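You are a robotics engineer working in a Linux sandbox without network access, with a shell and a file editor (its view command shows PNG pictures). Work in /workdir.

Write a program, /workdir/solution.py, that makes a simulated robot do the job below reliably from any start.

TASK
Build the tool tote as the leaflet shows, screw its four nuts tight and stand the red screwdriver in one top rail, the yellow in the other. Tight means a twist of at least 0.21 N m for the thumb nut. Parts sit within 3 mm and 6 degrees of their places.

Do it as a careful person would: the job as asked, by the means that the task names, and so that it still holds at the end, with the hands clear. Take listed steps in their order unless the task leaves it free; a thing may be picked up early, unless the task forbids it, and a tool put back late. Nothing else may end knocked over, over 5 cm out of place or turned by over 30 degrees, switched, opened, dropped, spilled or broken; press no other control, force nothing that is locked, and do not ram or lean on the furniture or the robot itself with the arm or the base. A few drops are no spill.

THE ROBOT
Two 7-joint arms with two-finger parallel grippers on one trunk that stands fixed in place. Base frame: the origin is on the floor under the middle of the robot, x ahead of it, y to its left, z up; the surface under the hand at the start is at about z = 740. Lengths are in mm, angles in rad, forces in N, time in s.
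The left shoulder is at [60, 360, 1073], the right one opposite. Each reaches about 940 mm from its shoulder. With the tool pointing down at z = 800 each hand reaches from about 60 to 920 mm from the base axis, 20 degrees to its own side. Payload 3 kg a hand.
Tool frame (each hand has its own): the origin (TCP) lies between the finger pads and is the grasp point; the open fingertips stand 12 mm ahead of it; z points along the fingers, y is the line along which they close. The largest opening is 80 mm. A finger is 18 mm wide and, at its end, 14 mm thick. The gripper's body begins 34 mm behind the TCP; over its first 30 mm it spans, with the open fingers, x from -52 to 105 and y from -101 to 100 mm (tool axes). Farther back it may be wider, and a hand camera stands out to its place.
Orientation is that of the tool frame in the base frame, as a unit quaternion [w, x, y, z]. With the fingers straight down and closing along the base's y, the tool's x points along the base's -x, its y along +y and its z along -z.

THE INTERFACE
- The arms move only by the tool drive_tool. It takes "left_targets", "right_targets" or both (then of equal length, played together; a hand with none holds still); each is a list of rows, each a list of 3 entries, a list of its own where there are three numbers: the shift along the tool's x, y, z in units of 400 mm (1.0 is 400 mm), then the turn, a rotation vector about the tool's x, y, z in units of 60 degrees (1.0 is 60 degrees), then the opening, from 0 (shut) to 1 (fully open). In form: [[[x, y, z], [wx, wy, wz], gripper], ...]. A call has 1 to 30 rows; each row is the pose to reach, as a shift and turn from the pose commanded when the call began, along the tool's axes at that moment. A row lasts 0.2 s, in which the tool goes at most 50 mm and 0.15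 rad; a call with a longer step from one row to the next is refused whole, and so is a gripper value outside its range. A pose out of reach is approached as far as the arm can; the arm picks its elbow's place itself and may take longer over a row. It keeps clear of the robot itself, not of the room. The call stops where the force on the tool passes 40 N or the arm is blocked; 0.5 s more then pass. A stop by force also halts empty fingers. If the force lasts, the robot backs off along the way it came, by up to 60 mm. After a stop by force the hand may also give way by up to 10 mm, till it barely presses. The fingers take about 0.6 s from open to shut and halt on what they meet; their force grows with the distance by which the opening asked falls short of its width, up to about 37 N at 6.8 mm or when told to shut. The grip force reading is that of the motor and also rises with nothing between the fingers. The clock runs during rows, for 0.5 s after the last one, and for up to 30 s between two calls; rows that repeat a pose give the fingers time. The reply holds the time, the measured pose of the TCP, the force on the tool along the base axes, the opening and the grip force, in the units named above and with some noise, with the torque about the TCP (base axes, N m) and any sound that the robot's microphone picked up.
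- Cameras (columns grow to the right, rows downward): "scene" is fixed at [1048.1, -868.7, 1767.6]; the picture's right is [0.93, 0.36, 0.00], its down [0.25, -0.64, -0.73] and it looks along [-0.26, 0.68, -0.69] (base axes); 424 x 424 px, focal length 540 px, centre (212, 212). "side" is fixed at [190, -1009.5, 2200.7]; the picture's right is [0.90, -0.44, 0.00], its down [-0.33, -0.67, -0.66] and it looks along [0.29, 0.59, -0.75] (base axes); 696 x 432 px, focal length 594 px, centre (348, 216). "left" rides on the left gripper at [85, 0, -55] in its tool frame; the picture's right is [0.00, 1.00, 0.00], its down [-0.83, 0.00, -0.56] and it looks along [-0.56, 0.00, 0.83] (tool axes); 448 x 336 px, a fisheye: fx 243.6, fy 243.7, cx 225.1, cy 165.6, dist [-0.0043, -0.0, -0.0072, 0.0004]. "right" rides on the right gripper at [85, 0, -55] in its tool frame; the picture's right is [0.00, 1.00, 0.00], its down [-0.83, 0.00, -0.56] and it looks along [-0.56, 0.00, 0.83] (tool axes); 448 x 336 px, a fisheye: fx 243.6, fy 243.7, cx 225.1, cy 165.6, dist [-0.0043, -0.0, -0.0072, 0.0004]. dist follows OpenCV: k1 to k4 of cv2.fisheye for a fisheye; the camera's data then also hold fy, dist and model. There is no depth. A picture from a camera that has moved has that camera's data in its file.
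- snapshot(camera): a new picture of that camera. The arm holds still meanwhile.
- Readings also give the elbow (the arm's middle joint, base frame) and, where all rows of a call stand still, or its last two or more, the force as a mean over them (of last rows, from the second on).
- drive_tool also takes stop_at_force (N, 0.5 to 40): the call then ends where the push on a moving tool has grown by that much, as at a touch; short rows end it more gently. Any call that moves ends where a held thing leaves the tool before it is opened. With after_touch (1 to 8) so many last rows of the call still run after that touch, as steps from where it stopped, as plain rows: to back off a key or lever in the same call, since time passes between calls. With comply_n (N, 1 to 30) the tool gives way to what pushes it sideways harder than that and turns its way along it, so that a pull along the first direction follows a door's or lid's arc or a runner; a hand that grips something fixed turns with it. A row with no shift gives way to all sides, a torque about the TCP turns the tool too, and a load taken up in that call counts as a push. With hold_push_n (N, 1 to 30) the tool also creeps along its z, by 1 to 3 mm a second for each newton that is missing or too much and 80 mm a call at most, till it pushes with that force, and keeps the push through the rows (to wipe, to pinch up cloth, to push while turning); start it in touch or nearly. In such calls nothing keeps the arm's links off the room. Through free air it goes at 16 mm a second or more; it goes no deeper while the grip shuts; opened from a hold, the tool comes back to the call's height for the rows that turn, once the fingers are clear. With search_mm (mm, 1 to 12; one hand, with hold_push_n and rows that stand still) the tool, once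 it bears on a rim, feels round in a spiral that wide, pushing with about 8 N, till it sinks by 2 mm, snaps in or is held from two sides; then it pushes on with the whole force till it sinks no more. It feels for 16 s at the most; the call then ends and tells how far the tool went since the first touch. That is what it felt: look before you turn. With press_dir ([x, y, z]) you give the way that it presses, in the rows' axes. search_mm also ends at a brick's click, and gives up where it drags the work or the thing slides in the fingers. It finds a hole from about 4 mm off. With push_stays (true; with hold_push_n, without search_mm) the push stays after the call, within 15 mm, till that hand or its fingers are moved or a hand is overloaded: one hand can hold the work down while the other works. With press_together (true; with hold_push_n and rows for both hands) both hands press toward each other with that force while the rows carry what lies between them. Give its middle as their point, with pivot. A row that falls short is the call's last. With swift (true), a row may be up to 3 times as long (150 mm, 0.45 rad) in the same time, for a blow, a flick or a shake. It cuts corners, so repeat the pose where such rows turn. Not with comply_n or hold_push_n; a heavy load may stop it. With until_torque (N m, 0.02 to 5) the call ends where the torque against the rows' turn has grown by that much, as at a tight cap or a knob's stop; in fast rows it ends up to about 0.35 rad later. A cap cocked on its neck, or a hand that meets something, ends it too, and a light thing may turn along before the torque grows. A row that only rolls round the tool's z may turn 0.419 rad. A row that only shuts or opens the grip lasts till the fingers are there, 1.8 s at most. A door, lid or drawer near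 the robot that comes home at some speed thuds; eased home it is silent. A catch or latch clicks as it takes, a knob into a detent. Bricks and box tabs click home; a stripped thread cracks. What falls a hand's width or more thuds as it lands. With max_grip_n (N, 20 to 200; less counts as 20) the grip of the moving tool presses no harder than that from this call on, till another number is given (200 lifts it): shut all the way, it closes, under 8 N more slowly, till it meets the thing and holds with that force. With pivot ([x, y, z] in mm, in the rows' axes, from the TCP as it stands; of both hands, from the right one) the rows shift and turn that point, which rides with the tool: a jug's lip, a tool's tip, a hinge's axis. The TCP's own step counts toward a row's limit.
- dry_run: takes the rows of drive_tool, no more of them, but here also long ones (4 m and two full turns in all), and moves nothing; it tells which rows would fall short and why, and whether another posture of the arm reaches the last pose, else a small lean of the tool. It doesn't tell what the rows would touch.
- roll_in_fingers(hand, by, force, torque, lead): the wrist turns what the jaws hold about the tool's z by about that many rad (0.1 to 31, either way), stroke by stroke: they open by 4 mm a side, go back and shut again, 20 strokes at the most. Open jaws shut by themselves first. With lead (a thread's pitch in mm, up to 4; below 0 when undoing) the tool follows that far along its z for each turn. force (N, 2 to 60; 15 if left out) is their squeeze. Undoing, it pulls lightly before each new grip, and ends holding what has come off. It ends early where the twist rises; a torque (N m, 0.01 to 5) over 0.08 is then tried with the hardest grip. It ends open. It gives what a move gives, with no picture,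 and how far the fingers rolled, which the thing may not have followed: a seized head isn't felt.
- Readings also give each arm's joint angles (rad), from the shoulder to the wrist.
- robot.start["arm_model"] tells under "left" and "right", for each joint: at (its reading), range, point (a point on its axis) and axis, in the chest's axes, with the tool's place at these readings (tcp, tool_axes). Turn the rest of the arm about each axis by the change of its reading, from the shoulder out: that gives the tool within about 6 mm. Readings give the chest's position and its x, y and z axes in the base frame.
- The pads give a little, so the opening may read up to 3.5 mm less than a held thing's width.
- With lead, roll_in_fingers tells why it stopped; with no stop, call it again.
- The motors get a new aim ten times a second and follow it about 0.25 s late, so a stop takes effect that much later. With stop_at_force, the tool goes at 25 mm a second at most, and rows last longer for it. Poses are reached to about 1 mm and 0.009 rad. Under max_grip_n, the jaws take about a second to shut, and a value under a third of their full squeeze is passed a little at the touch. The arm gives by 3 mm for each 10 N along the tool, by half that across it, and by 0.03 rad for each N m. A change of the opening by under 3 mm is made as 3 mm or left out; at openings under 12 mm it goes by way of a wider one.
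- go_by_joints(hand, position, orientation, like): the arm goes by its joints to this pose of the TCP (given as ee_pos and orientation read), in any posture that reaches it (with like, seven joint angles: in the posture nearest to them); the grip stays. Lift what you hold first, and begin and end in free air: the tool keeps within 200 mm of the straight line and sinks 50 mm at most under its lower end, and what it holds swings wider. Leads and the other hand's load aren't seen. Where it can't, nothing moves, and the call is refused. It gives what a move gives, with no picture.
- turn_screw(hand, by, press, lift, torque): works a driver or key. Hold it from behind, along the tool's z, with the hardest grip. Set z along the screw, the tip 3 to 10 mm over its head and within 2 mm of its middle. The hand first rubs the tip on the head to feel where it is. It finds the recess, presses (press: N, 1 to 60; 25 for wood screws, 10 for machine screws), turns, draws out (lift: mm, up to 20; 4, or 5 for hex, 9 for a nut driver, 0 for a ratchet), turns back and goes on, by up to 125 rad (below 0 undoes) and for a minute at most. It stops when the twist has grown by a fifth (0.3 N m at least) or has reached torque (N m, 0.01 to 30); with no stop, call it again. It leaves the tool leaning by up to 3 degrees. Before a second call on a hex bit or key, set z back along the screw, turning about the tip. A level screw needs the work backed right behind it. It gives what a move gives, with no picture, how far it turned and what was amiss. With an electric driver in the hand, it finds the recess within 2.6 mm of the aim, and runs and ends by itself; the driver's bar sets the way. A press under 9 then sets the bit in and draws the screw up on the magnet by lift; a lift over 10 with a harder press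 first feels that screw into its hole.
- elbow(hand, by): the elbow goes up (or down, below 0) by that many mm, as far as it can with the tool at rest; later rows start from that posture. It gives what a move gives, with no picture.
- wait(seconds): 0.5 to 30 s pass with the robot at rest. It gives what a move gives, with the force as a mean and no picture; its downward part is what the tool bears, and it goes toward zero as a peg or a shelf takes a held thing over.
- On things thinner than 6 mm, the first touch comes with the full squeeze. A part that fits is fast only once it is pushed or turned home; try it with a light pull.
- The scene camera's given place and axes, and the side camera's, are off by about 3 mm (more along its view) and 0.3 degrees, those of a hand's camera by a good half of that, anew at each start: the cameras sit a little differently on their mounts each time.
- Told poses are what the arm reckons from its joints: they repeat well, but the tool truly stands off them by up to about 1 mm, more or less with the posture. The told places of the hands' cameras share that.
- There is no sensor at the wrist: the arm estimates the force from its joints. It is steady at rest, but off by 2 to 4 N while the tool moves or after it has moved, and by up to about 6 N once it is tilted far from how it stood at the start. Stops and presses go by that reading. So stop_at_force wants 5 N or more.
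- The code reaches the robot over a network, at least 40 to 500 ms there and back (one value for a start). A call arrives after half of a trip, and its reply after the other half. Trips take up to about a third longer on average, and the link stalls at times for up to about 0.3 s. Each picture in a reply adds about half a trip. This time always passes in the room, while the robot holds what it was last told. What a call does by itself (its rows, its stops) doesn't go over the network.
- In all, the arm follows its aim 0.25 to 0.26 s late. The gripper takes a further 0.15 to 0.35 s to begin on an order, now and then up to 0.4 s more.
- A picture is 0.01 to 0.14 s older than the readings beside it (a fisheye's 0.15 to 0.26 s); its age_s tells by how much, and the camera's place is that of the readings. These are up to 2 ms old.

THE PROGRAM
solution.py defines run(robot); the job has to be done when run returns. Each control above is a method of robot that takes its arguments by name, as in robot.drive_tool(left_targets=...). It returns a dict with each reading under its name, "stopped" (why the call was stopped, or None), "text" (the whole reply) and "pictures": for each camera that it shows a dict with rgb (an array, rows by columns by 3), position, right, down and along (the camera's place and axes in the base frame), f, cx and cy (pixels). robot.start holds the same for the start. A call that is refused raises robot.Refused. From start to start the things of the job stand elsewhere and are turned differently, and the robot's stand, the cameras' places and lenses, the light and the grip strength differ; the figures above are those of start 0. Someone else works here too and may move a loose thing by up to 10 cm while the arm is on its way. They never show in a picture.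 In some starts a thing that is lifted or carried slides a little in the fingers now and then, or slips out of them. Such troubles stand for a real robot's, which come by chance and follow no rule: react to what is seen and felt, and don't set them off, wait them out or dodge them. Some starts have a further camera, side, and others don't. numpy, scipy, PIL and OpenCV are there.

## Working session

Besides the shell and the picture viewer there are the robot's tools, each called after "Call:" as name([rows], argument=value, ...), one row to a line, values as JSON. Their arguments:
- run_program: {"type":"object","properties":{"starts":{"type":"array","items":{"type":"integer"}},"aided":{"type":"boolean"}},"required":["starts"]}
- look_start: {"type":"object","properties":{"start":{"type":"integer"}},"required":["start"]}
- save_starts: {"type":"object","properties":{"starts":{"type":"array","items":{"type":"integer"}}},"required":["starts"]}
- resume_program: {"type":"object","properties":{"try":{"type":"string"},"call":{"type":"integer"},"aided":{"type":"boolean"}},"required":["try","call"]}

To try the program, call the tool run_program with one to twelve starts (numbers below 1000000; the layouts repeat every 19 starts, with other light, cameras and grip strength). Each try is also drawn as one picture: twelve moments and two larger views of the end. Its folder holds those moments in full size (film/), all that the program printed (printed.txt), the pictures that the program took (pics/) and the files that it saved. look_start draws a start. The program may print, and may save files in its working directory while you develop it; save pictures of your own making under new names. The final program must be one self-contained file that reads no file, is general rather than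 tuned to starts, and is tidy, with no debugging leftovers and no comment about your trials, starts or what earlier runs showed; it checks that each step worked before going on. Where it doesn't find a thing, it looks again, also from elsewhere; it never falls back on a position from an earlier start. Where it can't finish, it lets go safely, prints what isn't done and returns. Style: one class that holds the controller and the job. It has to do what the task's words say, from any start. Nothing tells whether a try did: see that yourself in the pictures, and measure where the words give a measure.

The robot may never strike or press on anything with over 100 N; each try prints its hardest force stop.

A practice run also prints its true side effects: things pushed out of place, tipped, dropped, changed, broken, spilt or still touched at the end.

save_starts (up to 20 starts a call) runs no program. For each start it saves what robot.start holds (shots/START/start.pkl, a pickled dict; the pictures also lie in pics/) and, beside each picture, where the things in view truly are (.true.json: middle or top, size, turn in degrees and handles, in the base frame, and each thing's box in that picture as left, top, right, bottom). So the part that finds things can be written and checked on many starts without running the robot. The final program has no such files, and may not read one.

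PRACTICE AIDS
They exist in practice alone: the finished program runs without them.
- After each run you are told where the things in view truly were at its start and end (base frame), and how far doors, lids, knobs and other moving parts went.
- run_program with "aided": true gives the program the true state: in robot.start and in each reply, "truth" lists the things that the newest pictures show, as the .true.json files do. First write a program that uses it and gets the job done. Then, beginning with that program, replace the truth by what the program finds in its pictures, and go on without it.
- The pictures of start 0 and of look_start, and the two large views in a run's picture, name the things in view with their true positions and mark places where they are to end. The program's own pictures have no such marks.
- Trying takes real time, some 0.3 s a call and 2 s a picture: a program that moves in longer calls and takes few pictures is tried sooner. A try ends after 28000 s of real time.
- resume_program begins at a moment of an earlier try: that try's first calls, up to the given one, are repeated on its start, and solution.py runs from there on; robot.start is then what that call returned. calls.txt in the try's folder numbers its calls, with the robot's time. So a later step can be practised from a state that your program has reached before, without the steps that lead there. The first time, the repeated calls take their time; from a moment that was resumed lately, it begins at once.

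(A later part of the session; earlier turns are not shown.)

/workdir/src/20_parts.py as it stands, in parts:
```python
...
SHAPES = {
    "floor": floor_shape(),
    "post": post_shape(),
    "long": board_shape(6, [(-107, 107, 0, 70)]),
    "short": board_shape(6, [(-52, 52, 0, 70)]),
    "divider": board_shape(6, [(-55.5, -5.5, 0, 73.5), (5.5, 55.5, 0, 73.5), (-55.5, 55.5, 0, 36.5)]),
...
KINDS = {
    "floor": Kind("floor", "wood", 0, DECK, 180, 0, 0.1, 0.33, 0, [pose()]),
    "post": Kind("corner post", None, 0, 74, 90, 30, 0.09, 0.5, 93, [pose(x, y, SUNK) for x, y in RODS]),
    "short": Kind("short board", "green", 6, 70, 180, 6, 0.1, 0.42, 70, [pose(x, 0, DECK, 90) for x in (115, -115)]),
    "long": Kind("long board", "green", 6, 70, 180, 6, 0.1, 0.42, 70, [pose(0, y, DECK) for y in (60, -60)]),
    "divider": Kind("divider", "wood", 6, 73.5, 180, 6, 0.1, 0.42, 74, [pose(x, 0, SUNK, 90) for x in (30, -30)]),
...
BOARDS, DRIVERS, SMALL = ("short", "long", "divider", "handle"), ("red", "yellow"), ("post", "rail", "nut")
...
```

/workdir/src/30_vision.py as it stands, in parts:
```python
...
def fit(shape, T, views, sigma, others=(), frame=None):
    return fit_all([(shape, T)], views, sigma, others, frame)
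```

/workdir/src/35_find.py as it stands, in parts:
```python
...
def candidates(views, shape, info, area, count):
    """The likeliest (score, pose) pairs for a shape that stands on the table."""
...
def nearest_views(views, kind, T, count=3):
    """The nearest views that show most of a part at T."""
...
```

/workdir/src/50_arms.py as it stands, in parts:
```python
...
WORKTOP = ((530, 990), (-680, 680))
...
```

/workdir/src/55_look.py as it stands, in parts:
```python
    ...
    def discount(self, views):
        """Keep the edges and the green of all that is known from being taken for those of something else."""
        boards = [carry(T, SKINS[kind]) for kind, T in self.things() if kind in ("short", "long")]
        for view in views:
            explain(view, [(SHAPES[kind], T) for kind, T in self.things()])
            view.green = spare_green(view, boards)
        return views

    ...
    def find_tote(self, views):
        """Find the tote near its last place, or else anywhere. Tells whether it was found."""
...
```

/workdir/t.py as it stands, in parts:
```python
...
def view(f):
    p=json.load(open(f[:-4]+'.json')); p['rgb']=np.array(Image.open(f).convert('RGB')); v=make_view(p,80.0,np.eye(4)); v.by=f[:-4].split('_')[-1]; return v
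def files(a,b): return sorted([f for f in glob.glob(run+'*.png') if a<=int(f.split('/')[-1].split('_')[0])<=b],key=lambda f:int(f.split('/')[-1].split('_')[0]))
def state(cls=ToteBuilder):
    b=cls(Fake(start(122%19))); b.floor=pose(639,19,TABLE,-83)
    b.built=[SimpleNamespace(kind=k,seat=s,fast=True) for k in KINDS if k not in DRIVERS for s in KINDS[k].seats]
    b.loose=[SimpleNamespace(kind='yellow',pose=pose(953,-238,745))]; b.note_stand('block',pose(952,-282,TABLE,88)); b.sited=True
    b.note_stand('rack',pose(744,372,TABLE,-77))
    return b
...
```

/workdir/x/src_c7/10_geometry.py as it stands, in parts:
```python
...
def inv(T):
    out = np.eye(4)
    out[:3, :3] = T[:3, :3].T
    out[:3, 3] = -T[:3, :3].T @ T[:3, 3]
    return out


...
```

View /workdir/v/a.png

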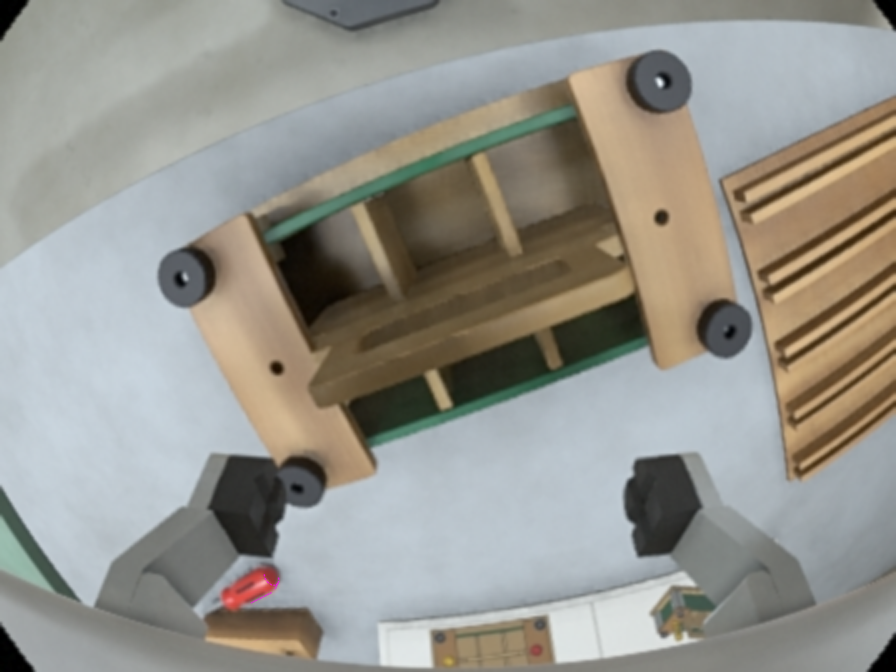

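```bash
cd /workdir && cmp solution.py x/final_v1.py && echo same && cat t.py && ls runs/030_start122/pics | sed -n '1,5p' && ls runs/030_start122/pics | tail -100 | tr '\n' ' '
```

```text
same
from dry import *
import off
from PIL import Image
run='runs/030_start122/pics/'
def view(f):
    p=json.load(open(f[:-4]+'.json')); p['rgb']=np.array(Image.open(f).convert('RGB')); v=make_view(p,80.0,np.eye(4)); v.by=f[:-4].split('_')[-1]; return v
def files(a,b): return sorted([f for f in glob.glob(run+'*.png') if a<=int(f.split('/')[-1].split('_')[0])<=b],key=lambda f:int(f.split('/')[-1].split('_')[0]))
def state(cls=ToteBuilder):
    b=cls(Fake(start(122%19))); b.floor=pose(639,19,TABLE,-83)
    b.built=[SimpleNamespace(kind=k,seat=s,fast=True) for k in KINDS if k not in DRIVERS for s in KINDS[k].seats]
    b.loose=[SimpleNamespace(kind='yellow',pose=pose(953,-238,745))]; b.note_stand('block',pose(952,-282,TABLE,88)); b.sited=True
    b.note_stand('rack',pose(744,372,TABLE,-77))
    return b
if __name__=='__main__':
    exec(open('/workdir/src/30_vision.py').read(),off.__dict__)
    off.log=lambda *a: print(*a)
    fs=files(1105,1137); print(len(fs),files(1138,1141))
    vs=[view(f) for f in fs]; b=state(); print(b.find_tote(vs)); b.discount(vs)
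    b.loose=[]; b.discount(vs)
    for k in DRIVERS: print(k,[T[:3,3].round() for T in b.find(vs,k,1)])
    b=state(); b.find_tote(vs); b.discount(vs)
    f=b.fallen_poses(vs,'red',np.array([[700,990],[-500,-100]]))
    print([(middle_of('red',T)[:3,3].round().tolist(),round(tilt_of(T)),round(float(q),2)) for T,q in f[:4]])
    pickle.dump(f[0][0],open('x/red.pkl','wb'))
    v=view(files(1138,1141)[0]); mont([draw(v,[(SHAPES['red'],f[0][0])],2)],1)
000_left.json
000_left.png
000_right.json
000_right.png
000_scene.json
700_right.json 700_right.png 703_right.json 703_right.png 705_right.json 705_right.png 711_right.json 711_right.png 717_right.json 717_right.png 725_right.json 725_right.png 738_right.json 738_right.png 752_right.json 752_right.png 765_right.json 765_right.png 779_right.json 779_right.png 786_right.json 786_right.png 788_right.json 788_right.png 790_right.json 790_right.png 796_right.json 796_right.png 799_right.json 799_right.png 804_right.json 804_right.png 818_right.json 818_right.png 831_right.json 831_right.png 845_right.json 845_right.png 850_right.json 850_right.png 852_right.json 852_right.png 854_right.json 854_right.png 861_right.json 861_right.png 864_right.json 864_right.png 870_right.json 870_right.png 884_right.json 884_right.png 897_right.json 897_right.png 910_right.json 910_right.png 924_right.json 924_right.png 937_right.json 937_right.png 948_right.json 948_right.png 951_right.json 951_right.png 954_right.json 954_right.png 964_left.json 964_left.png 966_left.json 966_left.png 968_left.json 968_left.png 970_left.json 970_left.png 972_left.json 972_left.png 974_left.json 974_left.png 976_left.json 976_left.png 978_left.json 978_left.png 981_right.json 981_right.png 983_right.json 983_right.png 985_right.json 985_right.png 987_right.json 987_right.png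 989_right.json 989_right.png 991_right.json 991_right.png 993_right.json 993_right.png 995_right.json 995_right.png 998_left.json 998_left.png 
```

```bash
cd /workdir && cat src/55_look.py
```

```text
    # ------------------------------------------------------------ looking

    def look(self, hand):
        picture = self.robot.snapshot(camera=hand)["pictures"][hand]
        view = make_view(picture, self.width(hand), self.mount[hand])
        view.by = hand
        change = self.tcp(hand)[:3, 3] - view.tool[:3, 3]
        self.bias[hand] = self.bias[hand] + change
        self.aim[hand] = pose(*-change) @ self.aim[hand]
        return view

    def look_from(self, hand, T):
        self.travel(hand, self.pulled_in(hand, T, 8), rest=2)
        return self.look(hand)

    def sweep(self, hand, shift=0.0):
        """Pictures of the hand's half of the table: along its near edge, and back along the far one."""
        self.opening[hand] = 80.0
        ys = SIDE[hand] * (np.array([520, 350, 180, 10]) - shift)
        stations = [(650 + shift, y, 975, -15) for y in ys] + [(830 - shift, y, 955, 10) for y in ys[::-1]]
        return [self.look_from(hand, tool((x, y, z), self.bearing(hand, (x, y, z)) / 2, lean))
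                for x, y, z, lean in stations]

    def calibrate(self, hand):
        """Find how the camera sits on the hand from pictures of the floor with only the last joint turned."""
        spot = self.pulled_in(hand, tool((*self.floor[:2, 3], 935)), 30)[:3, 3]
        shots = []
        for turn in (-90, 0, 90, 180):
            view = self.look_from(hand, tool(spot, self.bearing(hand, spot) - SIDE[hand] * turn))
            T, quality, spread = fit(SHAPES["floor"], self.floor, [view], (4, 4, 3, 0.4, 0.4, 1.5))
            if quality > 0.55 and spread[:3].max() < 0.5:
                shots.append((view.told, inv(view.pose) @ T))
        if len(shots) < 3:
            return False
        points = [(x, y, z) for x, y in RODS for z in (DECK, ROD_TOP)]

        def misses(x):
            floor = carry(self.floor @ pose(x[6], x[7], 0, x[8]), points)
            gaps = [carry(told @ twist(x) @ seen, points) - floor for told, seen in shots]
            return np.r_[np.ravel(gaps), x[:3] / 2, x[3:6] / 0.2]

        x = least_squares(misses, np.zeros(9)).x
        self.mount[hand] = twist(x)
        self.floor = self.floor @ pose(x[6], x[7], 0, x[8])
        return True

    def screens(self, T, *but):
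        return [(SHAPES[kind], place) for kind, place in self.things(*but) if apart(place, T) < 260]

    def find(self, views, kind, count=1, area=WORKTOP):
        """The poses of up to so many parts of a kind that stand outside the tote, the surest first."""
        found, shape, info = [], self.tote() if kind == "floor" else SHAPES[kind], KINDS[kind]
        if kind == "floor" and not self.wanted("short"):
            info = info._replace(level=RIM, colour=None, sure=0.04)
        for score, T in candidates(views, shape, info, area, count + 4):
            if kind != "floor" and (np.abs((inv(self.floor) @ T)[:2, 3]) < (137, 82)).all():
                continue
            near = nearest_views(views, kind, T)
            ways = [T, T @ pose(yaw=180)] if kind in ("rail", "floor") else [T]
            foot = [(SHAPES["rack"], raised(T, -6))] if kind in BOARDS else []
            sigma = (6 if kind in BOARDS else 3, 3, 0, 0, 0, 3 if info.turn else 0)
            T, quality, _ = max((fit(shape, P, near, sigma, foot) for P in ways), key=lambda f: f[1])
            if score * quality > info.sure:
                found.append((score * quality, T))
        log("find", kind, [round(f[0], 2) for f in found])
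        return [T for _, T in sorted(found, key=lambda f: -f[0])[:count]]

    def wanted(self, kind):
        """The seats of a kind that are still empty."""
        return [seat for seat in KINDS[kind].seats
                if not any(p.kind == kind and apart(p.seat, seat) < 10 for p in self.built)]

    def due(self):
        """The kind of part that the leaflet asks for next."""
        return next((kind for kind in KINDS if self.wanted(kind)), None)

    def missing(self, kind):
        """How many more parts of a kind are needed than are known to lie about."""
        return len(self.wanted(kind)) - sum(p.kind == kind for p in self.loose)

    def note_stand(self, kind, T):
        self.stands = [p for p in self.stands if p.kind != kind] + [SimpleNamespace(kind=kind, pose=T)]

    def find_rack(self, views):
        """The boards' rack, near where it was or else traced from the tall handle board."""
        known = [p.pose for p in self.stands if p.kind == "rack"]
        ways = [T @ pose(yaw=a) @ inv(IN_RACK[-1][1]) for T in self.find(views, "handle", 9)[:2] for a in (0, 180)]
        ways = known + [T for T in ways if all(apart(P, T) < 120 for P in known)]
        load = merged([(SHAPES["rack"], pose())] + [(SHAPES[kind], place) for kind, place in IN_RACK if self.wanted(kind)])
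        fits = [fit(load, T, nearest_views(views, "rack", T, 4), (3, 2, 0, 0, 0, 1.5)) for T in ways]
        log("rack fits", [round(f[1], 2) for f in fits])
        for T, quality, _ in sorted(fits, key=lambda f: -f[1])[:1]:
            if quality > 0.35:
                self.note_stand("rack", T)

    def find_boards(self, views, rack):
        """The boards that are still wanted and stand in the rack."""
        for kind in BOARDS:
            fits = []
            for place in [place for k, place in IN_RACK if k == kind and self.missing(kind)]:
                others = [(SHAPES[k], rack @ P) for k, P in IN_RACK if P is not place and self.wanted(k)]
                others.append((SHAPES["rack"], rack))
                near, tries = nearest_views(views, kind, rack @ place, 4), []
                for x in (0, -60, 60, -20, 20, -40, 40):
                    tries.append(fit(SHAPES[kind], rack @ place @ pose(x), near, (12, 1, 0, 1, 0, 0.5), others))
                    if tries[-1][1] > 0.66 and (kind != "long" or len(tries) > 2):
                        break
                T, quality, _ = max(tries, key=lambda f: f[1])
                quality *= credit(near, kind, T, others, 0.3 if KINDS[kind].colour == "wood" else 0.1)
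                log("board", kind, round(quality, 2))
                if quality > KINDS[kind].seen:
                    fits.append((quality, SimpleNamespace(kind=kind, pose=T)))
            self.loose += [part for _, part in sorted(fits, key=lambda f: -f[0])[:self.missing(kind)]]

    def find_in_seat(self, views, kind, seat, hands=()):
        """Take note of a part that is in this seat, or part of the way in. Tells whether there is one.

        The floor's recesses are too shallow to judge by eye: a part counts as in one only if it was felt to go home.
        """
        info, best = KINDS[kind], (None, 0.0)
        for height in np.arange(0, info.entry + 4, 8):
            for yaw in (0, 20, -20, 45) if kind == "post" else (0,):
                start = self.floor @ seat @ pose(z=height, yaw=yaw)
                T, quality, _ = fit(SHAPES[kind], start, views, (1, 1, 3, 1.5, 1.5, 1.5 * bool(info.turn) + 3 * bool(yaw)),
                                    self.screens(start) + list(hands))
                best = (T, quality) if quality > best[1] + 0.08 else best
            if best[1] > info.seen + 0.15:
                break
        log("seated", kind, best[0] is not None and untwist(inv(self.floor @ seat) @ best[0]), round(best[1], 2))
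        if best[1] < info.seen:
            return False
        if kind in BOARDS and not hands and best[1] * credit(views, kind, best[0], self.screens(best[0]), 0.45) < info.seen:
            return False
        heights = carry(inv(self.floor @ seat) @ best[0], ends(kind))[:, 2]
        if kind == "nut" and heights.mean() < THREAD + 1:
            self.built.append(SimpleNamespace(kind=kind, seat=raised(seat, max(heights.mean(), 0)), fast=False))
        elif heights.mean() < 3 and heights.max() < 5 and (seat[2, 3] > SUNK or apart(seat, self.felt_home) < 10):
            self.built.append(SimpleNamespace(kind=kind, seat=seat, fast=True))
        else:
            self.loose.append(SimpleNamespace(kind=kind, pose=best[0]))
        return True

    def fit_fallen(self, views, kind, T, spread):
        """Fit a part that may lie anyhow. A pose that is mostly hidden, or inside another thing, rates 0."""
        screens, near = self.screens(T), nearest_views(views, kind, T, 4)
        T, quality, _ = fit(SHAPES[kind], T, near, np.array([1, 1, 1, 2, 2, 1.5]) * spread, screens, middle_of(kind, T))
        shown = [len(seen_edges(v, SHAPES[kind], inv(v.pose) @ T, screens_for(v, screens))) for v in near]
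        sound = buried(kind, T, screens) < 0.08 and carry(T, SKINS[kind])[:, 2].min() > TABLE - 8 and \
            sum(shown) > 0.4 * len(SHAPES[kind].edges) and middle_of(kind, T)[0, 3] < LEAFLET_FOOT + 20
        doubt = 0.8 ** sum(p.kind == kind and mismatch(kind, p.pose, T) < (4 if kind == "nut" else 10) for p in self.missed)
        return T, quality * doubt * credit(near, kind, T, screens, 0.65, stray=True) if sound else 0.0

    def fallen_poses(self, views, kind, area):
        """The likeliest (pose, quality) pairs for a part that lies flat or askew on the table or on something."""
        feet = (0, 7, 20) + ((45, 66, RIM) if len(self.built) > 2 else ())
        middle = pose(z=KINDS[kind].level / 2)
        area = np.clip(area, [[0], [self.right_edge if kind in BOARDS else -np.inf]], [[LEAFLET_FOOT + 15], [np.inf]])
        starts = [raised(self.floor @ seat, height) @ middle @ twist([0, 0, 0, 0, angle, 0]) @ inv(middle)
                  for seat in self.wanted(kind) if kind in BOARDS for height in (30, 45, 60) for angle in (-32, -16, 16, 32)]
        starts += [p.pose for p in self.strays if p.kind == kind] + search(views, kind, area, feet, self.cloud(), 50)
        fits = [self.fit_fallen(views, kind, T, 3.5) for T in starts]
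        fits = [self.fit_fallen(views, kind, T, 2) for T, _ in sorted(fits, key=lambda f: -f[1])[:10]]
        return sorted(fits, key=lambda f: -f[1])

    def find_fallen(self, views, kind, area):
        """Look for a part that has fallen, and make sure of it from close by."""
        seen, tried, fits = KINDS[kind].seen, [], [(None, 0.0)]
        for T, quality in self.fallen_poses(views, kind, area):
            spot = middle_of(kind, T)
            if quality > 0.5 * seen > 0.5 * fits[0][1] and len(tried) < 3 and all(apart(spot, P) > 40 for P in tried):
                tried.append(spot)
                fits.append(self.look_closely(views, kind, T))
                if fits[-1][1] < seen + 0.1:
                    fits += self.fallen_poses(views, kind, spot[:2, 3:] + (-60, 60))[:1]
                    log("again", middle_of(kind, fits[-1][0])[:3, 3].round(), round(float(fits[-1][1]), 2))
                fits.sort(key=lambda f: -f[1])
        if fits[0][1] > seen * (LEAST_FALLEN if area is WORKTOP else 1):
            self.strays.append(SimpleNamespace(kind=kind, pose=alike(kind, fits[0][0])[0]))
            self.loose.append(self.strays[-1])

    def look_closely(self, views, kind, T):
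        """Fit a part, either way up, after adding two pictures from close by to the views."""
        spot = middle_of(kind, T)
        hand = min(HANDS, key=lambda h: apart(spot, pose(*self.shoulder[h])))
        views += self.discount([self.look_from(hand, self.viewpoint(hand, spot[:3, 3], turn)) for turn in (-50, 50)])
        ways = [T] + ([flipped(kind, T)] if len(alike(kind, T)) == 1 else [])
        fits = [self.fit_fallen(views, kind, P, spread) for P in ways for spread in (1, 3)]
        for i, (T, _) in enumerate(fits):
            if np.linalg.norm(carry(T - grounded(kind, T), SKINS[kind]), axis=1).max() < 5.5:
                fits[i] = self.fit_fallen(views, kind, grounded(kind, T), np.array([2, 2, 0, 0, 0, 1]))
        log("close", kind, [(middle_of(kind, T)[:3, 3].round(), round(tilt_of(T)), round(float(q), 2)) for T, q in fits])
        return max(fits, key=lambda f: f[1])

    def viewpoint(self, hand, spot, turn):
        """A tool pose from which the camera sees a spot from as near as is safe."""
        cloud, yaw = self.cloud(), self.bearing(hand, spot) + turn
        poses = [self.pulled_in(hand, pose(*spot[:2], z, yaw) @ tool((10, 0, 0)), 8) for z in range(860, 1001, 20)]
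        return next((T for T in poses if T[2, 3] > spot[2] + 100 and self.room(hand, T, 80, cloud) > 20), poses[-1])

    def discount(self, views):
        """Keep the edges and the green of all that is known from being taken for those of something else."""
        boards = [carry(T, SKINS[kind]) for kind, T in self.things() if kind in ("short", "long")]
        for view in views:
            explain(view, [(SHAPES[kind], T) for kind, T in self.things()])
            view.green = spare_green(view, boards)
        return views

    def recognise(self, views, area):
        """Find all that is not yet in the tote. Tells whether nothing is missing."""
        known, self.loose, self.built = self.loose, [], [p for p in self.built if p.fast]
        if self.wanted("handle"):
            self.find_rack(views)
        self.discount(views)
        kind = self.due()
        for seat in self.wanted(kind) if kind else ():
            self.find_in_seat(nearest_views(views, kind, self.floor @ seat), kind, seat)
        for rack in [p for p in self.stands if p.kind == "rack"]:
            self.find_boards(views, rack.pose)
        for kind in SMALL + DRIVERS:
            if self.missing(kind):
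                self.loose += [SimpleNamespace(kind=kind, pose=T) for T in self.find(views, kind, self.missing(kind))]
        for nut in [p for p in self.small() if p.kind == "nut" and known and all(apart(p.pose, k.pose) > 6 for k in known)]:
            self.loose = [p for p in self.loose if p is not nut]        # it has moved, and may lie upside down
            T, quality = self.look_closely(views, "nut", nut.pose)
            if quality > KINDS["nut"].seen:
                self.loose.append(SimpleNamespace(kind="nut", pose=T if fallen(T) else nut.pose))
        feet = np.array([p.pose[:2, 3] for p in self.loose if p.kind in DRIVERS])
        if len(feet) == 2 and np.linalg.norm(feet[1] - feet[0]) < 110:
            self.note_stand("block", pose(*feet.mean(0), TABLE, np.degrees(np.arctan2(*(feet[1] - feet[0])[::-1]))))
        if self.block_home is None:
            self.right_edge = min(self.right_edge, self.cloud()[:, 1].min())
        for kind in filter(self.missing, KINDS):
            self.discount(views)
            self.find_fallen(views, kind, area)
        return not any(map(self.missing, KINDS))

    def tote(self):
        """All that is built, as one shape in the floor's frame."""
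        return merged([(SHAPES[p.kind], p.seat) for p in self.built if p.kind != "nut"])

    def find_tote(self, views):
        """Find the tote near its last place, or else anywhere. Tells whether it was found."""
        if self.floor is not None:
            T, quality, _ = fit(self.tote(), self.floor, nearest_views(views, "floor", self.floor), (6, 6, 0, 0, 0, 2))
            log("tote again", untwist(inv(self.floor) @ T), round(quality, 2))
            if quality > 0.5:
                self.floor = T
                return True
        for self.floor in self.find(views, "floor"):
            return True
        return False

    def survey(self, suspect):
        """Look the table over, from other places too while something is missing; for that, near the suspect place first.

        While one hand holds a part, the other one only looks for the tote.
        """
        views, hands = [], [hand for hand in HANDS if not self.held[hand]]
        for shift in (0, 60, -50):
            views += [view for hand in hands for view in self.sweep(hand, shift)]
            if not self.find_tote(views):
                continue
            if len(hands) == 1:
                return
            for hand in HANDS[::-1]:
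                self.calibrated[hand] = self.calibrated[hand] or self.calibrate(hand)
            for view in views:
                view.pose = view.told @ self.mount[view.by]
            area = WORKTOP if shift or suspect is None else np.clip(suspect[:2, 3:] + (-220, 220), *np.hsplit(np.array(WORKTOP), 2))
            if self.recognise(views, area) and all(self.calibrated.values()):
                return
        raise Trouble("not all parts can be found")

    def sight(self, hand, part, spread):
        """Refine a loose part's pose from a new picture; a board's together with its neighbours in the rack."""
        view, info = self.look(hand), KINDS[part.kind]
        start, least = stance(part.pose), info.seen
        screens = self.screens(start, part) + [self.hand_at(OTHER[hand])]
        if fallen(start):
            T, quality, left = fit(SHAPES[part.kind], start, [view], (spread, spread, 0.7, 1, 1, spread / 2), screens,
                                   middle_of(part.kind, start))
            least *= LEAST_FALLEN - 0.1
        else:
            if part.kind in BOARDS:
                start, spread, least = self.sight_rack(view, part, spread), 0.4, least - 0.08
            lean = 1.0 if part.kind in BOARDS + DRIVERS else 0.1
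            sigma = (spread, spread, 0.3, lean, lean if part.kind in DRIVERS else 0.1, spread / 2 if info.turn else 0)
            T, quality, left = fit(SHAPES[part.kind], start, [view], sigma, screens)
        log("sight", part.kind, untwist(inv(part.pose) @ T), round(quality, 2), left)
        if quality < least:
            self.loose = [p for p in self.loose if p is not part or p.kind != "nut"]
            self.missed += [part] * (part.kind == "nut")    # it may lie the other way up
            raise Trouble(f"a {info.name} is not where it was")
        part.pose = T

    def sight_rack(self, view, board, spread):
        """Where a picture shows a board, taken as one with the others that stand near it."""
        start = upright(board.pose)
        rest = [p for p in self.loose if p.kind in BOARDS and p is not board and apart(p.pose, start) < 330
                and p.pose[2, 3] < TABLE + 9 > start[2, 3] and not fallen(p.pose)]
        placed = [(SHAPES[board.kind], start)] + [(SHAPES[p.kind], p.pose) for p in rest]
        T, quality, left = fit_all(placed, [view], (spread, spread, 0.3, 0.1, 0.1, spread / 4),
                                   self.screens(start, board, *rest))
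        log("rack", untwist(inv(start) @ T), round(quality, 2), left)
        for p in rest + [p for p in self.stands if p.kind == "rack" and start[2, 3] < TABLE + 9]:
            p.pose = pose(*(T @ inv(start) @ p.pose)[:2, 3], p.pose[2, 3], yaw_of(T @ inv(start) @ p.pose))
        return T

    def hand_at(self, hand):
        return solid(PALM + fingers(self.width(hand))), self.tcp(hand)

    def tote_in(self, view, spread, others=()):
        """Where a picture shows the tote."""
        held = [(SHAPES[p.kind], self.tcp(h) @ p.grasp) for h, p in self.held.items() if p]
        screens, fits = [*held, *others, self.hand_at(OTHER[view.by])], []
        for size in (spread, 3 * spread + 2):
            fits.append(fit(self.tote(), self.floor, [view], (size, size, 1, 0.2, 0.2, size / 3), screens))
            log("tote", view.by, untwist(inv(self.floor) @ fits[-1][0]), round(fits[-1][1], 2), fits[-1][2])
            if fits[-1][1] > 0.5:
                break
        T, quality, _ = fits[-1] if fits[-1][1] > fits[0][1] + 0.1 else fits[0]
        if quality < KINDS["floor"].seen:
            raise Trouble("the tote is not where it was")
        return T

    def lookout(self, hand):
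        """A pose from which the hand sees, from the side, what the other hand holds."""
        holder, part = self.aim[OTHER[hand]], self.held[OTHER[hand]]
        target = carry(holder @ part.grasp, (0, 0, 20))
        ahead = LENS + 340 * np.array([-np.sin(np.radians(52)), 0, np.cos(np.radians(52))])
        cloud = self.cloud()
        spots = [tool(target, yaw, lean) @ pose(*-ahead) for yaw in range(-150, 151, 15) for lean in (25, 15)]
        spots = [T for T in spots if SIDE[hand] * (T[1, 3] - holder[1, 3]) > 80 and self.reaches(hand, T, 15)
                 and self.room(hand, T, 80, cloud) > 20]
        return min(spots, default=None, key=lambda T: abs(T[:2, 1] @ holder[:2, 1]) + apart(T, self.home(hand)) / 1000
                   - T[2, 2] * 2)

    def side_views(self, hand, spread, others=()):
        """The other hand's picture, if it stands by to look, placed so that it agrees on where the tote is."""
        if apart(self.aim[OTHER[hand]], self.home(OTHER[hand])) < 8:
            return []
        view = self.look(OTHER[hand])
        view.pose = self.floor @ inv(self.tote_in(view, spread, others)) @ view.pose
        return [view]

    def sight_held(self, views, spread):
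        """Refine how the held part sits in the fingers. Tells whether it was seen there.

        It can only slide between the pads; the other hand's picture, which judges depth badly, has a say in that alone.
        """
        own, part = views[0], self.held[views[0].by]
        tote = [(self.tote(), self.floor)]
        shifts = (12, -12, 24, -24) if part.kind in BOARDS and len(views) > 1 else ()
        best = None
        for shift, size in [(0, spread), (0, 7)] + [(shift, 5) for shift in shifts]:
            start = part.grasp @ pose(shift)
            terms = [(v, SHAPES[part.kind],
                      lambda x, A=inv(v.pose) @ own.tool, say=1 if v is own else BETWEEN_PADS: A @ twist(x * say) @ start,
                      screens_for(v, tote if v is own else tote + [(own.hand, own.tool)])) for v in views]
            x, quality, left = align(terms, (size, 0.4, size, min(size, 3) if part.kind in DRIVERS else 0.4, size, 0.4))
            log("held", part.kind, shift, x, round(quality, 2), left)
            shown = sum(len(seen_edges(v, shape, place(x), screens)) for v, shape, place, screens in terms)
            if best is None or (quality > best[1] + 0.1 and shown > 0.7 * best[2]):
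                best = twist(x) @ start, quality, shown
            if best[1] > 0.6:
                break
        if best[1] > 0.3:
            part.grasp = best[0]
        return best[1] > 0.3
```

```bash
cd /workdir && cat src/80_job.py; tail -30 runs/030_start122/printed.txt
```

```text
    # ------------------------------------------------------------ the steps of the leaflet

    def bring_floor(self):
        """Do the next thing that leads to the floor lying where both hands can work on it, with room around.

        Tells whether there was anything to do.
        """
        if self.drag is None and self.site_cost(self.floor) > (8 if self.drags < 3 else 25):
            self.drag = self.plan_drag()
            if not self.drag and self.site_cost(self.floor) > 25:
                raise Trouble("the floor can't be brought within reach")
        route = self.drag.route if self.drag else [self.floor]
        parts = [p for p in self.small() if self.misplaced(p, route)]
        if self.clear_way(parts, route):
            return True
        shut = [] if self.drag or self.drags > 3 else [test for test in map(self.shut_out, parts) if test(self.floor)]
        freeing = shut and self.plan_drag(parts)
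        if freeing and not all(test(freeing.route[-1]) for test in shut):
            self.drag = freeing
        elif parts and self.drag and not self.drag.wary:
            self.drag = self.plan_drag(parts) or self.drag
            self.drag.wary = True
        elif self.block_home is not None:
            self.return_block(self.kept_free(route))
        elif self.drag:
            drag, self.drag, self.drags, self.pulled_for = self.drag, None, self.drags + 1, []
            self.drag_floor(drag)
        else:
            self.sited = not self.wanted("post")
            return False
        return True

    def go_on_with(self, hand):
        """Take the part in a hand to a free spot, or else to its seat; by way of the other hand if it is held the wrong way."""
        part, keep_off = self.held[hand], self.kept_free([self.floor])
        part.pose = self.tcp(hand) @ part.grasp

        def onward(part, hold):
            aside = part.kind in SMALL and (self.plan_aside(part, keep_off, lambda p: self.handy(p, keep_off), hold)
                                            or self.plan_aside(part, NOTHING, lambda p: True, hold))
            return aside or part.kind == self.due() and self.plan_seat(part, hold)

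        move = onward(part, Hold(hand, inv(part.grasp), 0, 0))
        if move and hasattr(move, "seat"):
            (self.set_nut if part.kind == "nut" else self.put_in)(move)
        elif move:
            self.set_down(hand, move.place)
        else:
            plan = self.plan_hand_over(hand, onward)
            if not plan:
                raise Trouble(f"a {KINDS[part.kind].name} is held the wrong way")
            self.hand_over(hand, plan)

    def rescue(self, part):
        """Take up a part that has fallen over, or make room for that. Tells whether anything could be done."""
        keep_off, ways = self.kept_free([self.floor]), GRASPS[part.kind] + SIDE_GRASPS[part.kind]

        def holds(turn, ways):
            found = self.holds(part, self.cloud(part), ways=turned(turn, ways))
            found = sorted(found, key=lambda hold: hold.cost + hold.cramp - (hold.hand == "left"))
            return [hold._replace(grasp=inv(turn) @ hold.grasp) for hold in found]

        def direct(turn):
            if part.kind in SMALL:
                moves = [self.if_at(part, part.pose @ turn, lambda p: self.plan_aside(p, keep_off, lambda q: self.handy(q, keep_off)))]
            else:
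                moves = (self.plan_seat(part, hold) for hold in holds(turn, GRASPS[part.kind])[:30])
            return next((move for move in moves if move and move.cost < 16), None)

        def passed_on(turn):
            return next((hold for hold in holds(turn, ways)[:30] if any(takings(part.kind, hold.grasp))), None)

        def free(p, cramp=1.8):
            return any(hold.cramp < cramp and ((inv(turn) @ hold.grasp)[2, 2] < -0.8 or any(takings(p.kind, inv(turn) @ hold.grasp)))
                       for turn in guises(p) for hold in self.holds(p, self.cloud(p), ways=turned(turn, ways)))

        for test, turn in itertools.product((direct, passed_on), guises(part)):
            hold = test(turn)
            if hold:
                self.pick(SimpleNamespace(part=part, hand=hold.hand, grasp=turn @ hold.grasp))
                part.grasp = part.grasp @ squared(part.kind, turn @ hold.grasp) @ inv(squared(part.kind, hold.grasp))
                return True
        return any(self.clear_around(part, keep_off, turned(turn, ways)) for turn in guises(part)) or \
            any(self.slide(part, good) for good in (free, lambda p: self.plan_fingertip_slide(p, free), lambda p: free(p, 2.6)))

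    def step(self):
        """Do the next thing that is due. Tells whether there was one."""
        for hand in filter(self.held.get, HANDS):
            self.go_on_with(hand)
            return True
        for nut in self.built:
            if not nut.fast:
                self.come_to_nut(nut)
                return True
        if any(fallen(part.pose) and self.rescue(part) for part in self.loose):
            return True
        kind = self.due()
        if not kind:
            return False
        parts = [p for p in self.loose if p.kind == kind]
        move = min(filter(None, map(self.plan_seat, parts)), default=None,
                   key=lambda m: m.cost + apart(m.part.pose, SITE) / 200)
        keep_off = self.kept_free([self.floor])
        easy_post = kind == "post" and move and move.cost < 4
        if len(self.built) > 1 and not self.sited and not easy_post and self.bring_floor():
            return True
        if kind in DRIVERS and self.block_home is not None:
            self.return_block(keep_off)
        elif move:
            (self.set_nut if kind == "nut" else self.put_in)(move)
        elif not (kind in SMALL and self.put_aside(parts, keep_off, self.plan_seat)
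                  or self.make_room(parts, keep_off, self.plan_seat)):
            if self.margin < 2:
                raise Trouble(f"a {KINDS[kind].name} can't be brought to its place")
            self.margin = 1.0
        return True

    def take_stock(self):
        """Get the hands clear and find out anew where everything is."""
        suspect = self.aim.get(self.busy)
        if all(self.held.values()):
            self.let_go(self.busy)
        for hand in HANDS:
            self.back_off(hand)
        for hand in sorted(HANDS, key=lambda h: h == self.busy) if self.busy else ():
            self.go_home(hand)
        self.drag, self.sited = None, self.sited and len(self.wanted("short")) < 2
        self.survey(suspect)

    def leave(self):
        """Put back what is still in a hand, and take the hands away."""
        for hand, part in self.held.items():
            try:
                if part:
                    T = raised(part.origin, 30) @ inv(part.grasp)
                    self.travel(hand, T if self.reaches(hand, T) and T[2, 2] < -0.5 else self.home(hand))
                    self.feel(hand, raised(self.aim[hand], TABLE - self.aim[hand][2, 3]), 6)
                    self.let_go(hand)
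                self.back_off(hand)
                self.go_home(hand)
            except (Trouble, self.robot.Refused) as trouble:
                print(f"While leaving: {trouble}.")

    def build(self):
        """Do the job. After any trouble, take stock and go on from there, as long as the work advances."""
        troubles, idle, lost = 0, 0, True
        while troubles < 8 and idle < 25:
            before = sum(p.fast for p in self.built)
            try:
                if lost:
                    self.take_stock()
                lost = False
                checkpoint(self)
                if not self.step():
                    break
            except (Trouble, ValueError, self.robot.Refused) as trouble:
                print(f"Taking stock again: {trouble}.")
                log("TROUBLE", trouble, ">".join(f.name for f in traceback.extract_tb(trouble.__traceback__)))
                troubles, lost = troubles + 1, True
            troubles, idle = (0, 0) if sum(p.fast for p in self.built) > before else (troubles, idle + 1)
        self.leave()
        self.built = [p for p in self.built if p.fast]
        undone = [f"{len(self.wanted(kind))} x {info.name}" for kind, info in KINDS.items() if self.wanted(kind)]
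        print("Not done: " + ", ".join(undone) + "." if undone else "The tote is built.")


def run(robot):
    ToteBuilder(robot).build()
Taking stock again: a corner post does not go into its place.
Taking stock again: a red screwdriver slipped out of the fingers.
Taking stock again: the fingers did not close on a red screwdriver.
Taking stock again: a red screwdriver is not where it was.
Taking stock again: a red screwdriver is not where it was.
Taking stock again: a red screwdriver is not where it was.
Taking stock again: a red screwdriver is not where it was.
Taking stock again: a red screwdriver is not where it was.
Taking stock again: a red screwdriver is not where it was.
Not done: 1 x red screwdriver, 1 x yellow screwdriver.
```

```bash
cd /workdir && ls runs/030_start122/pics | grep png | sort -n | awk -F_ '$1>=900' | tr '\n' ' '; echo; tail -75 runs/030_start122/calls.txt | cut -c1-150
```

```text
910_right.png 924_right.png 937_right.png 948_right.png 951_right.png 954_right.png 964_left.png 966_left.png 968_left.png 970_left.png 972_left.png 974_left.png 976_left.png 978_left.png 981_right.png 983_right.png 985_right.png 987_right.png 989_right.png 991_right.png 993_right.png 995_right.png 998_left.png 1000_left.png 1009_left.png 1011_left.png 1013_left.png 1015_left.png 1017_left.png 1019_left.png 1021_left.png 1023_left.png 1026_right.png 1028_right.png 1030_right.png 1032_right.png 1034_right.png 1036_right.png 1038_right.png 1040_right.png 1043_left.png 1045_left.png 1049_left.png 1051_left.png 1053_left.png 1055_left.png 1057_left.png 1059_left.png 1061_left.png 1063_left.png 1066_right.png 1069_right.png 1071_right.png 1073_right.png 1075_right.png 1077_right.png 1079_right.png 1081_right.png 1084_left.png 1086_left.png 1090_left.png 1092_left.png 1094_left.png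 1096_left.png 1098_left.png 1100_left.png 1102_left.png 1104_left.png 1107_right.png 1109_right.png 1111_right.png 1113_right.png 1115_right.png 1117_right.png 1119_right.png 1121_right.png 1124_left.png 1126_left.png 1131_left.png 1133_left.png 1135_left.png 1138_left.png 1140_left.png 1142_left.png 1144_left.png 1146_left.png 1149_right.png 1151_right.png 1153_right.png 1155_right.png 1157_right.png 1159_right.png 1161_right.png 1163_right.png 1166_left.png 1170_left.png 1172_left.png 1174_left.png 1176_left.png 1178_left.png 1180_left.png 1182_left.png 1184_left.png 1187_right.png 1189_right.png 1191_right.png 1193_right.png 1195_right.png 1198_right.png 1200_right.png 1202_right.png 1205_left.png 1209_left.png 1211_left.png 1213_left.png 1215_left.png 1217_left.png 1219_left.png 1221_left.png 1223_left.png 1226_right.png 1228_right.png 1230_right.png 1232_right.png 1234_right.png 1236_right.png 1238_right.png 1240_right.png 1243_left.png 1245_left.png 1248_left.png 1250_left.png 1252_left.png 1254_left.png 1256_left.png 1258_left.png 1261_right.png 1263_right.png 1265_right.png 1267_right.png 1269_right.png 1271_right.png 1273_right.png 1275_right.png 1278_left.png 1280_left.png 
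1142 2038.6 s drive_tool
1143 2041.2 s drive_tool
1144 2041.4 s snapshot
1145 2043.7 s drive_tool
1146 2043.8 s snapshot
1147 2046.4 s drive_tool
1148 2046.5 s snapshot
1149 2049.1 s drive_tool
1150 2049.2 s snapshot
1151 2051.6 s drive_tool
1152 2051.7 s snapshot
1153 2054.0 s drive_tool
1154 2054.2 s snapshot
1155 2056.5 s drive_tool
1156 2056.7 s snapshot
1157 2059.0 s drive_tool
1158 2059.2 s snapshot
1159 2062.7 s drive_tool
1160 2065.5 s drive_tool
1161 2065.7 s snapshot
1162 2068.0 s drive_tool
1163 2068.2 s snapshot
1164 2070.5 s drive_tool
1165 2070.6 s snapshot
1166 2073.0 s drive_tool
1167 2073.1 s snapshot
1168 2075.5 s drive_tool
1169 2075.6 s snapshot
1170 2078.1 s drive_tool
1171 2078.3 s snapshot
1172 2080.6 s drive_tool
1173 2080.8 s snapshot
1174 2083.1 s drive_tool
1175 2083.2 s snapshot
1176 2116.9 s drive_tool
1177 2120.0 s drive_tool
1178 2120.1 s snapshot
1179 2122.4 s drive_tool
1180 2122.6 s snapshot
1181 2124.9 s drive_tool
1182 2125.1 s snapshot
1183 2127.4 s drive_tool
1184 2127.6 s snapshot
1185 2129.5 s drive_tool
1186 2129.7 s snapshot
1187 2132.0 s drive_tool
1188 2132.2 s snapshot
1189 2134.5 s drive_tool
1190 2134.7 s snapshot
1191 2137.0 s drive_tool
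1192 2137.2 s snapshot
1193 2140.3 s drive_tool
1194 2143.4 s drive_tool
1195 2143.5 s snapshot
1196 2145.9 s drive_tool
1197 2146.0 s snapshot
1198 2148.3 s drive_tool
1199 2148.5 s snapshot
1200 2150.9 s drive_tool
1201 2151.0 s snapshot
1202 2152.9 s drive_tool
1203 2153.1 s snapshot
1204 2155.4 s drive_tool
1205 2155.6 s snapshot
1206 2157.9 s drive_tool
1207 2158.1 s snapshot
1208 2160.4 s drive_tool
1209 2160.6 s snapshot
1210 2170.4 s drive_tool
1211 2174.7 s drive_tool
1212 2174.8 s snapshot
1213 2176.6 s drive_tool
1214 2176.8 s snapshot
1215 2180.7 s drive_tool
1216 2182.3 s drive_tool
```

```bash
cd /workdir && grep -n "def pick" -A60 src/*.py | cut -d- -f3- | head -130
```

```text
src/65_handle.py:33:    def pick(self, move):
        hand, part = move.hand, move.part
        self.take_hold(hand, part, move.grasp)
        self.held[hand], part.origin, self.margin = part, stance(part.pose), 4.0
        self.loose = [p for p in self.loose if p is not part]
        self.move(hand, self.pulled_in(hand, raised(self.aim[hand], lift(part.kind)), 1), step=10)

    def let_go(self, hand):
        """Open a little, and draw back along the tool's axis."""
        self.held[hand] = None
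        self.grip(hand, min(80.0, self.width(hand) + 12))
        self.move(hand, self.pulled_in(hand, self.aim[hand] @ pose(z=-45), 0), step=15, rest=2)

    def set_down(self, hand, place):
        part = self.held[hand]
        self.travel(hand, raised(place, 40) @ inv(part.grasp), rest=2)
        if self.sight_held([self.look(hand)], 3):
            self.move(hand, raised(place, 10) @ inv(part.grasp), step=15)
        self.feel(hand, raised(place, -4) @ inv(part.grasp), 6)
        part.pose = place
        self.loose.append(part)
        self.let_go(hand)
        self.sight(hand, part, 2)

    def hand_over(self, giver, plan):
        """Hold a part out, and take it with the other hand."""
        part, taker = self.held[giver], OTHER[giver]
        self.travel(giver, plan.place @ inv(part.grasp), rest=2)
        self.sight_held([self.look(giver)], 3)
        taken = SimpleNamespace(kind=part.kind, pose=self.tcp(giver) @ part.grasp @ plan.turn, origin=part.origin)
        self.take_hold(taker, taken, plan.grasp)
        self.held[taker] = taken
        self.let_go(giver)
        self.move(giver, self.aim[giver] @ pose(z=-50))
        self.travel(giver, self.home(giver))
        self.sight_held([self.look(taker)], 3)

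    def put_aside(self, parts, keep_off, good=None):
        """Take the first of the parts that can be taken to a free spot. Tells whether there was one."""
        for part in parts:
            move = self.plan_aside(part, keep_off, good or (lambda p: self.handy(p, keep_off)))
            if move:
                self.pick(move)
                self.set_down(move.hand, move.place)
                return True
        return False

    def line_up(self, hand, seat, height, spread):
        """Bring the held part to this height over the seat. Gives the tool's pose for the seat itself."""
        part = self.held[hand]
        for _ in range(5):
            own = self.look(hand)
            seen = self.tote_in(own, spread)
            if part.kind != "rail" or np.linalg.norm(carry(seen, seat[:3, 3]) - carry(self.floor, seat[:3, 3])) > 3:
                self.floor = seen
            if not self.sight_held([own] + self.side_views(hand, 2), spread):
                raise Trouble(f"a {KINDS[part.kind].name} has moved in the fingers")
            goal = upright(self.floor @ seat) @ inv(part.grasp)
            points = carry(part.grasp, ends(part.kind))
            miss = carry(raised(goal, height), points) - carry(self.tcp(hand), points)
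            across, down = np.linalg.norm(miss[:, :2], axis=1).max(), -miss[:, 2].mean()
```

```bash
cd /workdir && cat > t2.py <<'EOF'
from t import *
exec(open('/workdir/src/30_vision.py').read(),off.__dict__)
import sys
a,bb=int(sys.argv[1]),int(sys.argv[2])
fs=files(a,bb); print(len(fs))
vs=[view(f) for f in fs]; b=state(); print(b.find_tote(vs)); b.loose=[]; b.discount(vs)
for k in DRIVERS:
    shape,info=SHAPES[k],KINDS[k]
    for score,T in candidates(vs,shape,info,WORKTOP,5):
        if (np.abs((inv(b.floor) @ T)[:2, 3]) < (137, 82)).all(): continue
        T,q,_=fit(shape,T,nearest_views(vs,k,T),(3,3,0,0,0,3 if info.turn else 0),[])
        print(a,k,T[:3,3].round(),round(score,3),round(q,2),round(score*q,3),info.sure,info.seen)
EOF
(python t2.py 964 995 & python t2.py 1009 1040 & python t2.py 1049 1081 & python t2.py 1170 1202 & wait) 2>&1 | tail -60
python - <<'EOF'
from PIL import Image
fs=['998_left','1000_left','1043_left','1045_left','1084_left','1086_left','1166_left','1205_left']
W=Image.new('RGB',(448*4,336*2))
for i,f in enumerate(fs): W.paste(Image.open(f'/workdir/runs/030_start122/pics/{f}.png'),(448*(i%4),336*(i//4)))
W.save('/workdir/x/m122.png')
EOF
```

```text
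16
True
964 red [ 836. -301.  745.] 0.153 0.2 0.03 0.04 0.3
964 red [ 840. -243.  745.] 0.111 0.22 0.024 0.04 0.3
964 red [ 835. -226.  745.] 0.096 0.24 0.023 0.04 0.3
964 red [ 827. -281.  745.] 0.095 0.18 0.017 0.04 0.3
964 red [ 825. -158.  745.] 0.069 0.15 0.01 0.04 0.3
964 yellow [ 956. -238.  745.] 0.234 0.44 0.104 0.04 0.3
964 yellow [ 956. -238.  745.] 0.137 0.45 0.062 0.04 0.3
964 yellow [ 977. -243.  745.] 0.109 0.28 0.031 0.04 0.3
964 yellow [ 914. -233.  745.] 0.09 0.29 0.026 0.04 0.3
964 yellow [ 899. -261.  745.] 0.077 0.28 0.021 0.04 0.3
16
True
1009 red [ 834. -301.  745.] 0.146 0.18 0.026 0.04 0.3
1009 red [ 825. -224.  745.] 0.107 0.15 0.016 0.04 0.3
1009 red [ 837. -236.  745.] 0.103 0.21 0.021 0.04 0.3
1009 red [ 826. -281.  745.] 0.098 0.2 0.019 0.04 0.3
1009 red [ 826. -161.  745.] 0.067 0.16 0.011 0.04 0.3
1009 yellow [ 956. -239.  745.] 0.224 0.5 0.113 0.04 0.3
1009 yellow [ 956. -239.  745.] 0.146 0.5 0.072 0.04 0.3
1009 yellow [ 976. -243.  745.] 0.11 0.3 0.033 0.04 0.3
1009 yellow [ 913. -233.  745.] 0.088 0.31 0.027 0.04 0.3
1009 yellow [ 898. -262.  745.] 0.083 0.28 0.023 0.04 0.3
16
True
1170 red [ 834. -301.  745.] 0.152 0.17 0.026 0.04 0.3
1170 red [ 824. -224.  745.] 0.106 0.15 0.016 0.04 0.3
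1170 red [ 837. -242.  745.] 0.104 0.18 0.019 0.04 0.3
1170 red [ 826. -281.  745.] 0.089 0.19 0.017 0.04 0.3
1170 red [ 825. -158.  745.] 0.066 0.15 0.01 0.04 0.3
1170 yellow [ 956. -238.  745.] 0.228 0.49 0.112 0.04 0.3
1170 yellow [ 956. -238.  745.] 0.136 0.49 0.066 0.04 0.3
1170 yellow [ 978. -243.  745.] 0.108 0.33 0.036 0.04 0.3
1170 yellow [ 913. -233.  745.] 0.088 0.26 0.023 0.04 0.3
1170 yellow [ 903. -268.  745.] 0.087 0.23 0.02 0.04 0.3
16
True
1049 red [ 834. -301.  745.] 0.152 0.18 0.028 0.04 0.3
1049 red [ 838. -243.  745.] 0.106 0.21 0.022 0.04 0.3
1049 red [ 834. -226.  745.] 0.101 0.2 0.02 0.04 0.3
1049 red [ 829. -280.  745.] 0.091 0.21 0.019 0.04 0.3
1049 red [ 826. -160.  745.] 0.067 0.17 0.012 0.04 0.3
1049 yellow [ 955. -238.  745.] 0.229 0.49 0.112 0.04 0.3
1049 yellow [ 955. -239.  745.] 0.143 0.49 0.07 0.04 0.3
1049 yellow [ 986. -250.  745.] 0.109 0.29 0.031 0.04 0.3
1049 yellow [ 913. -233.  745.] 0.082 0.31 0.026 0.04 0.3
1049 yellow [ 903. -266.  745.] 0.079 0.26 0.021 0.04 0.3
```

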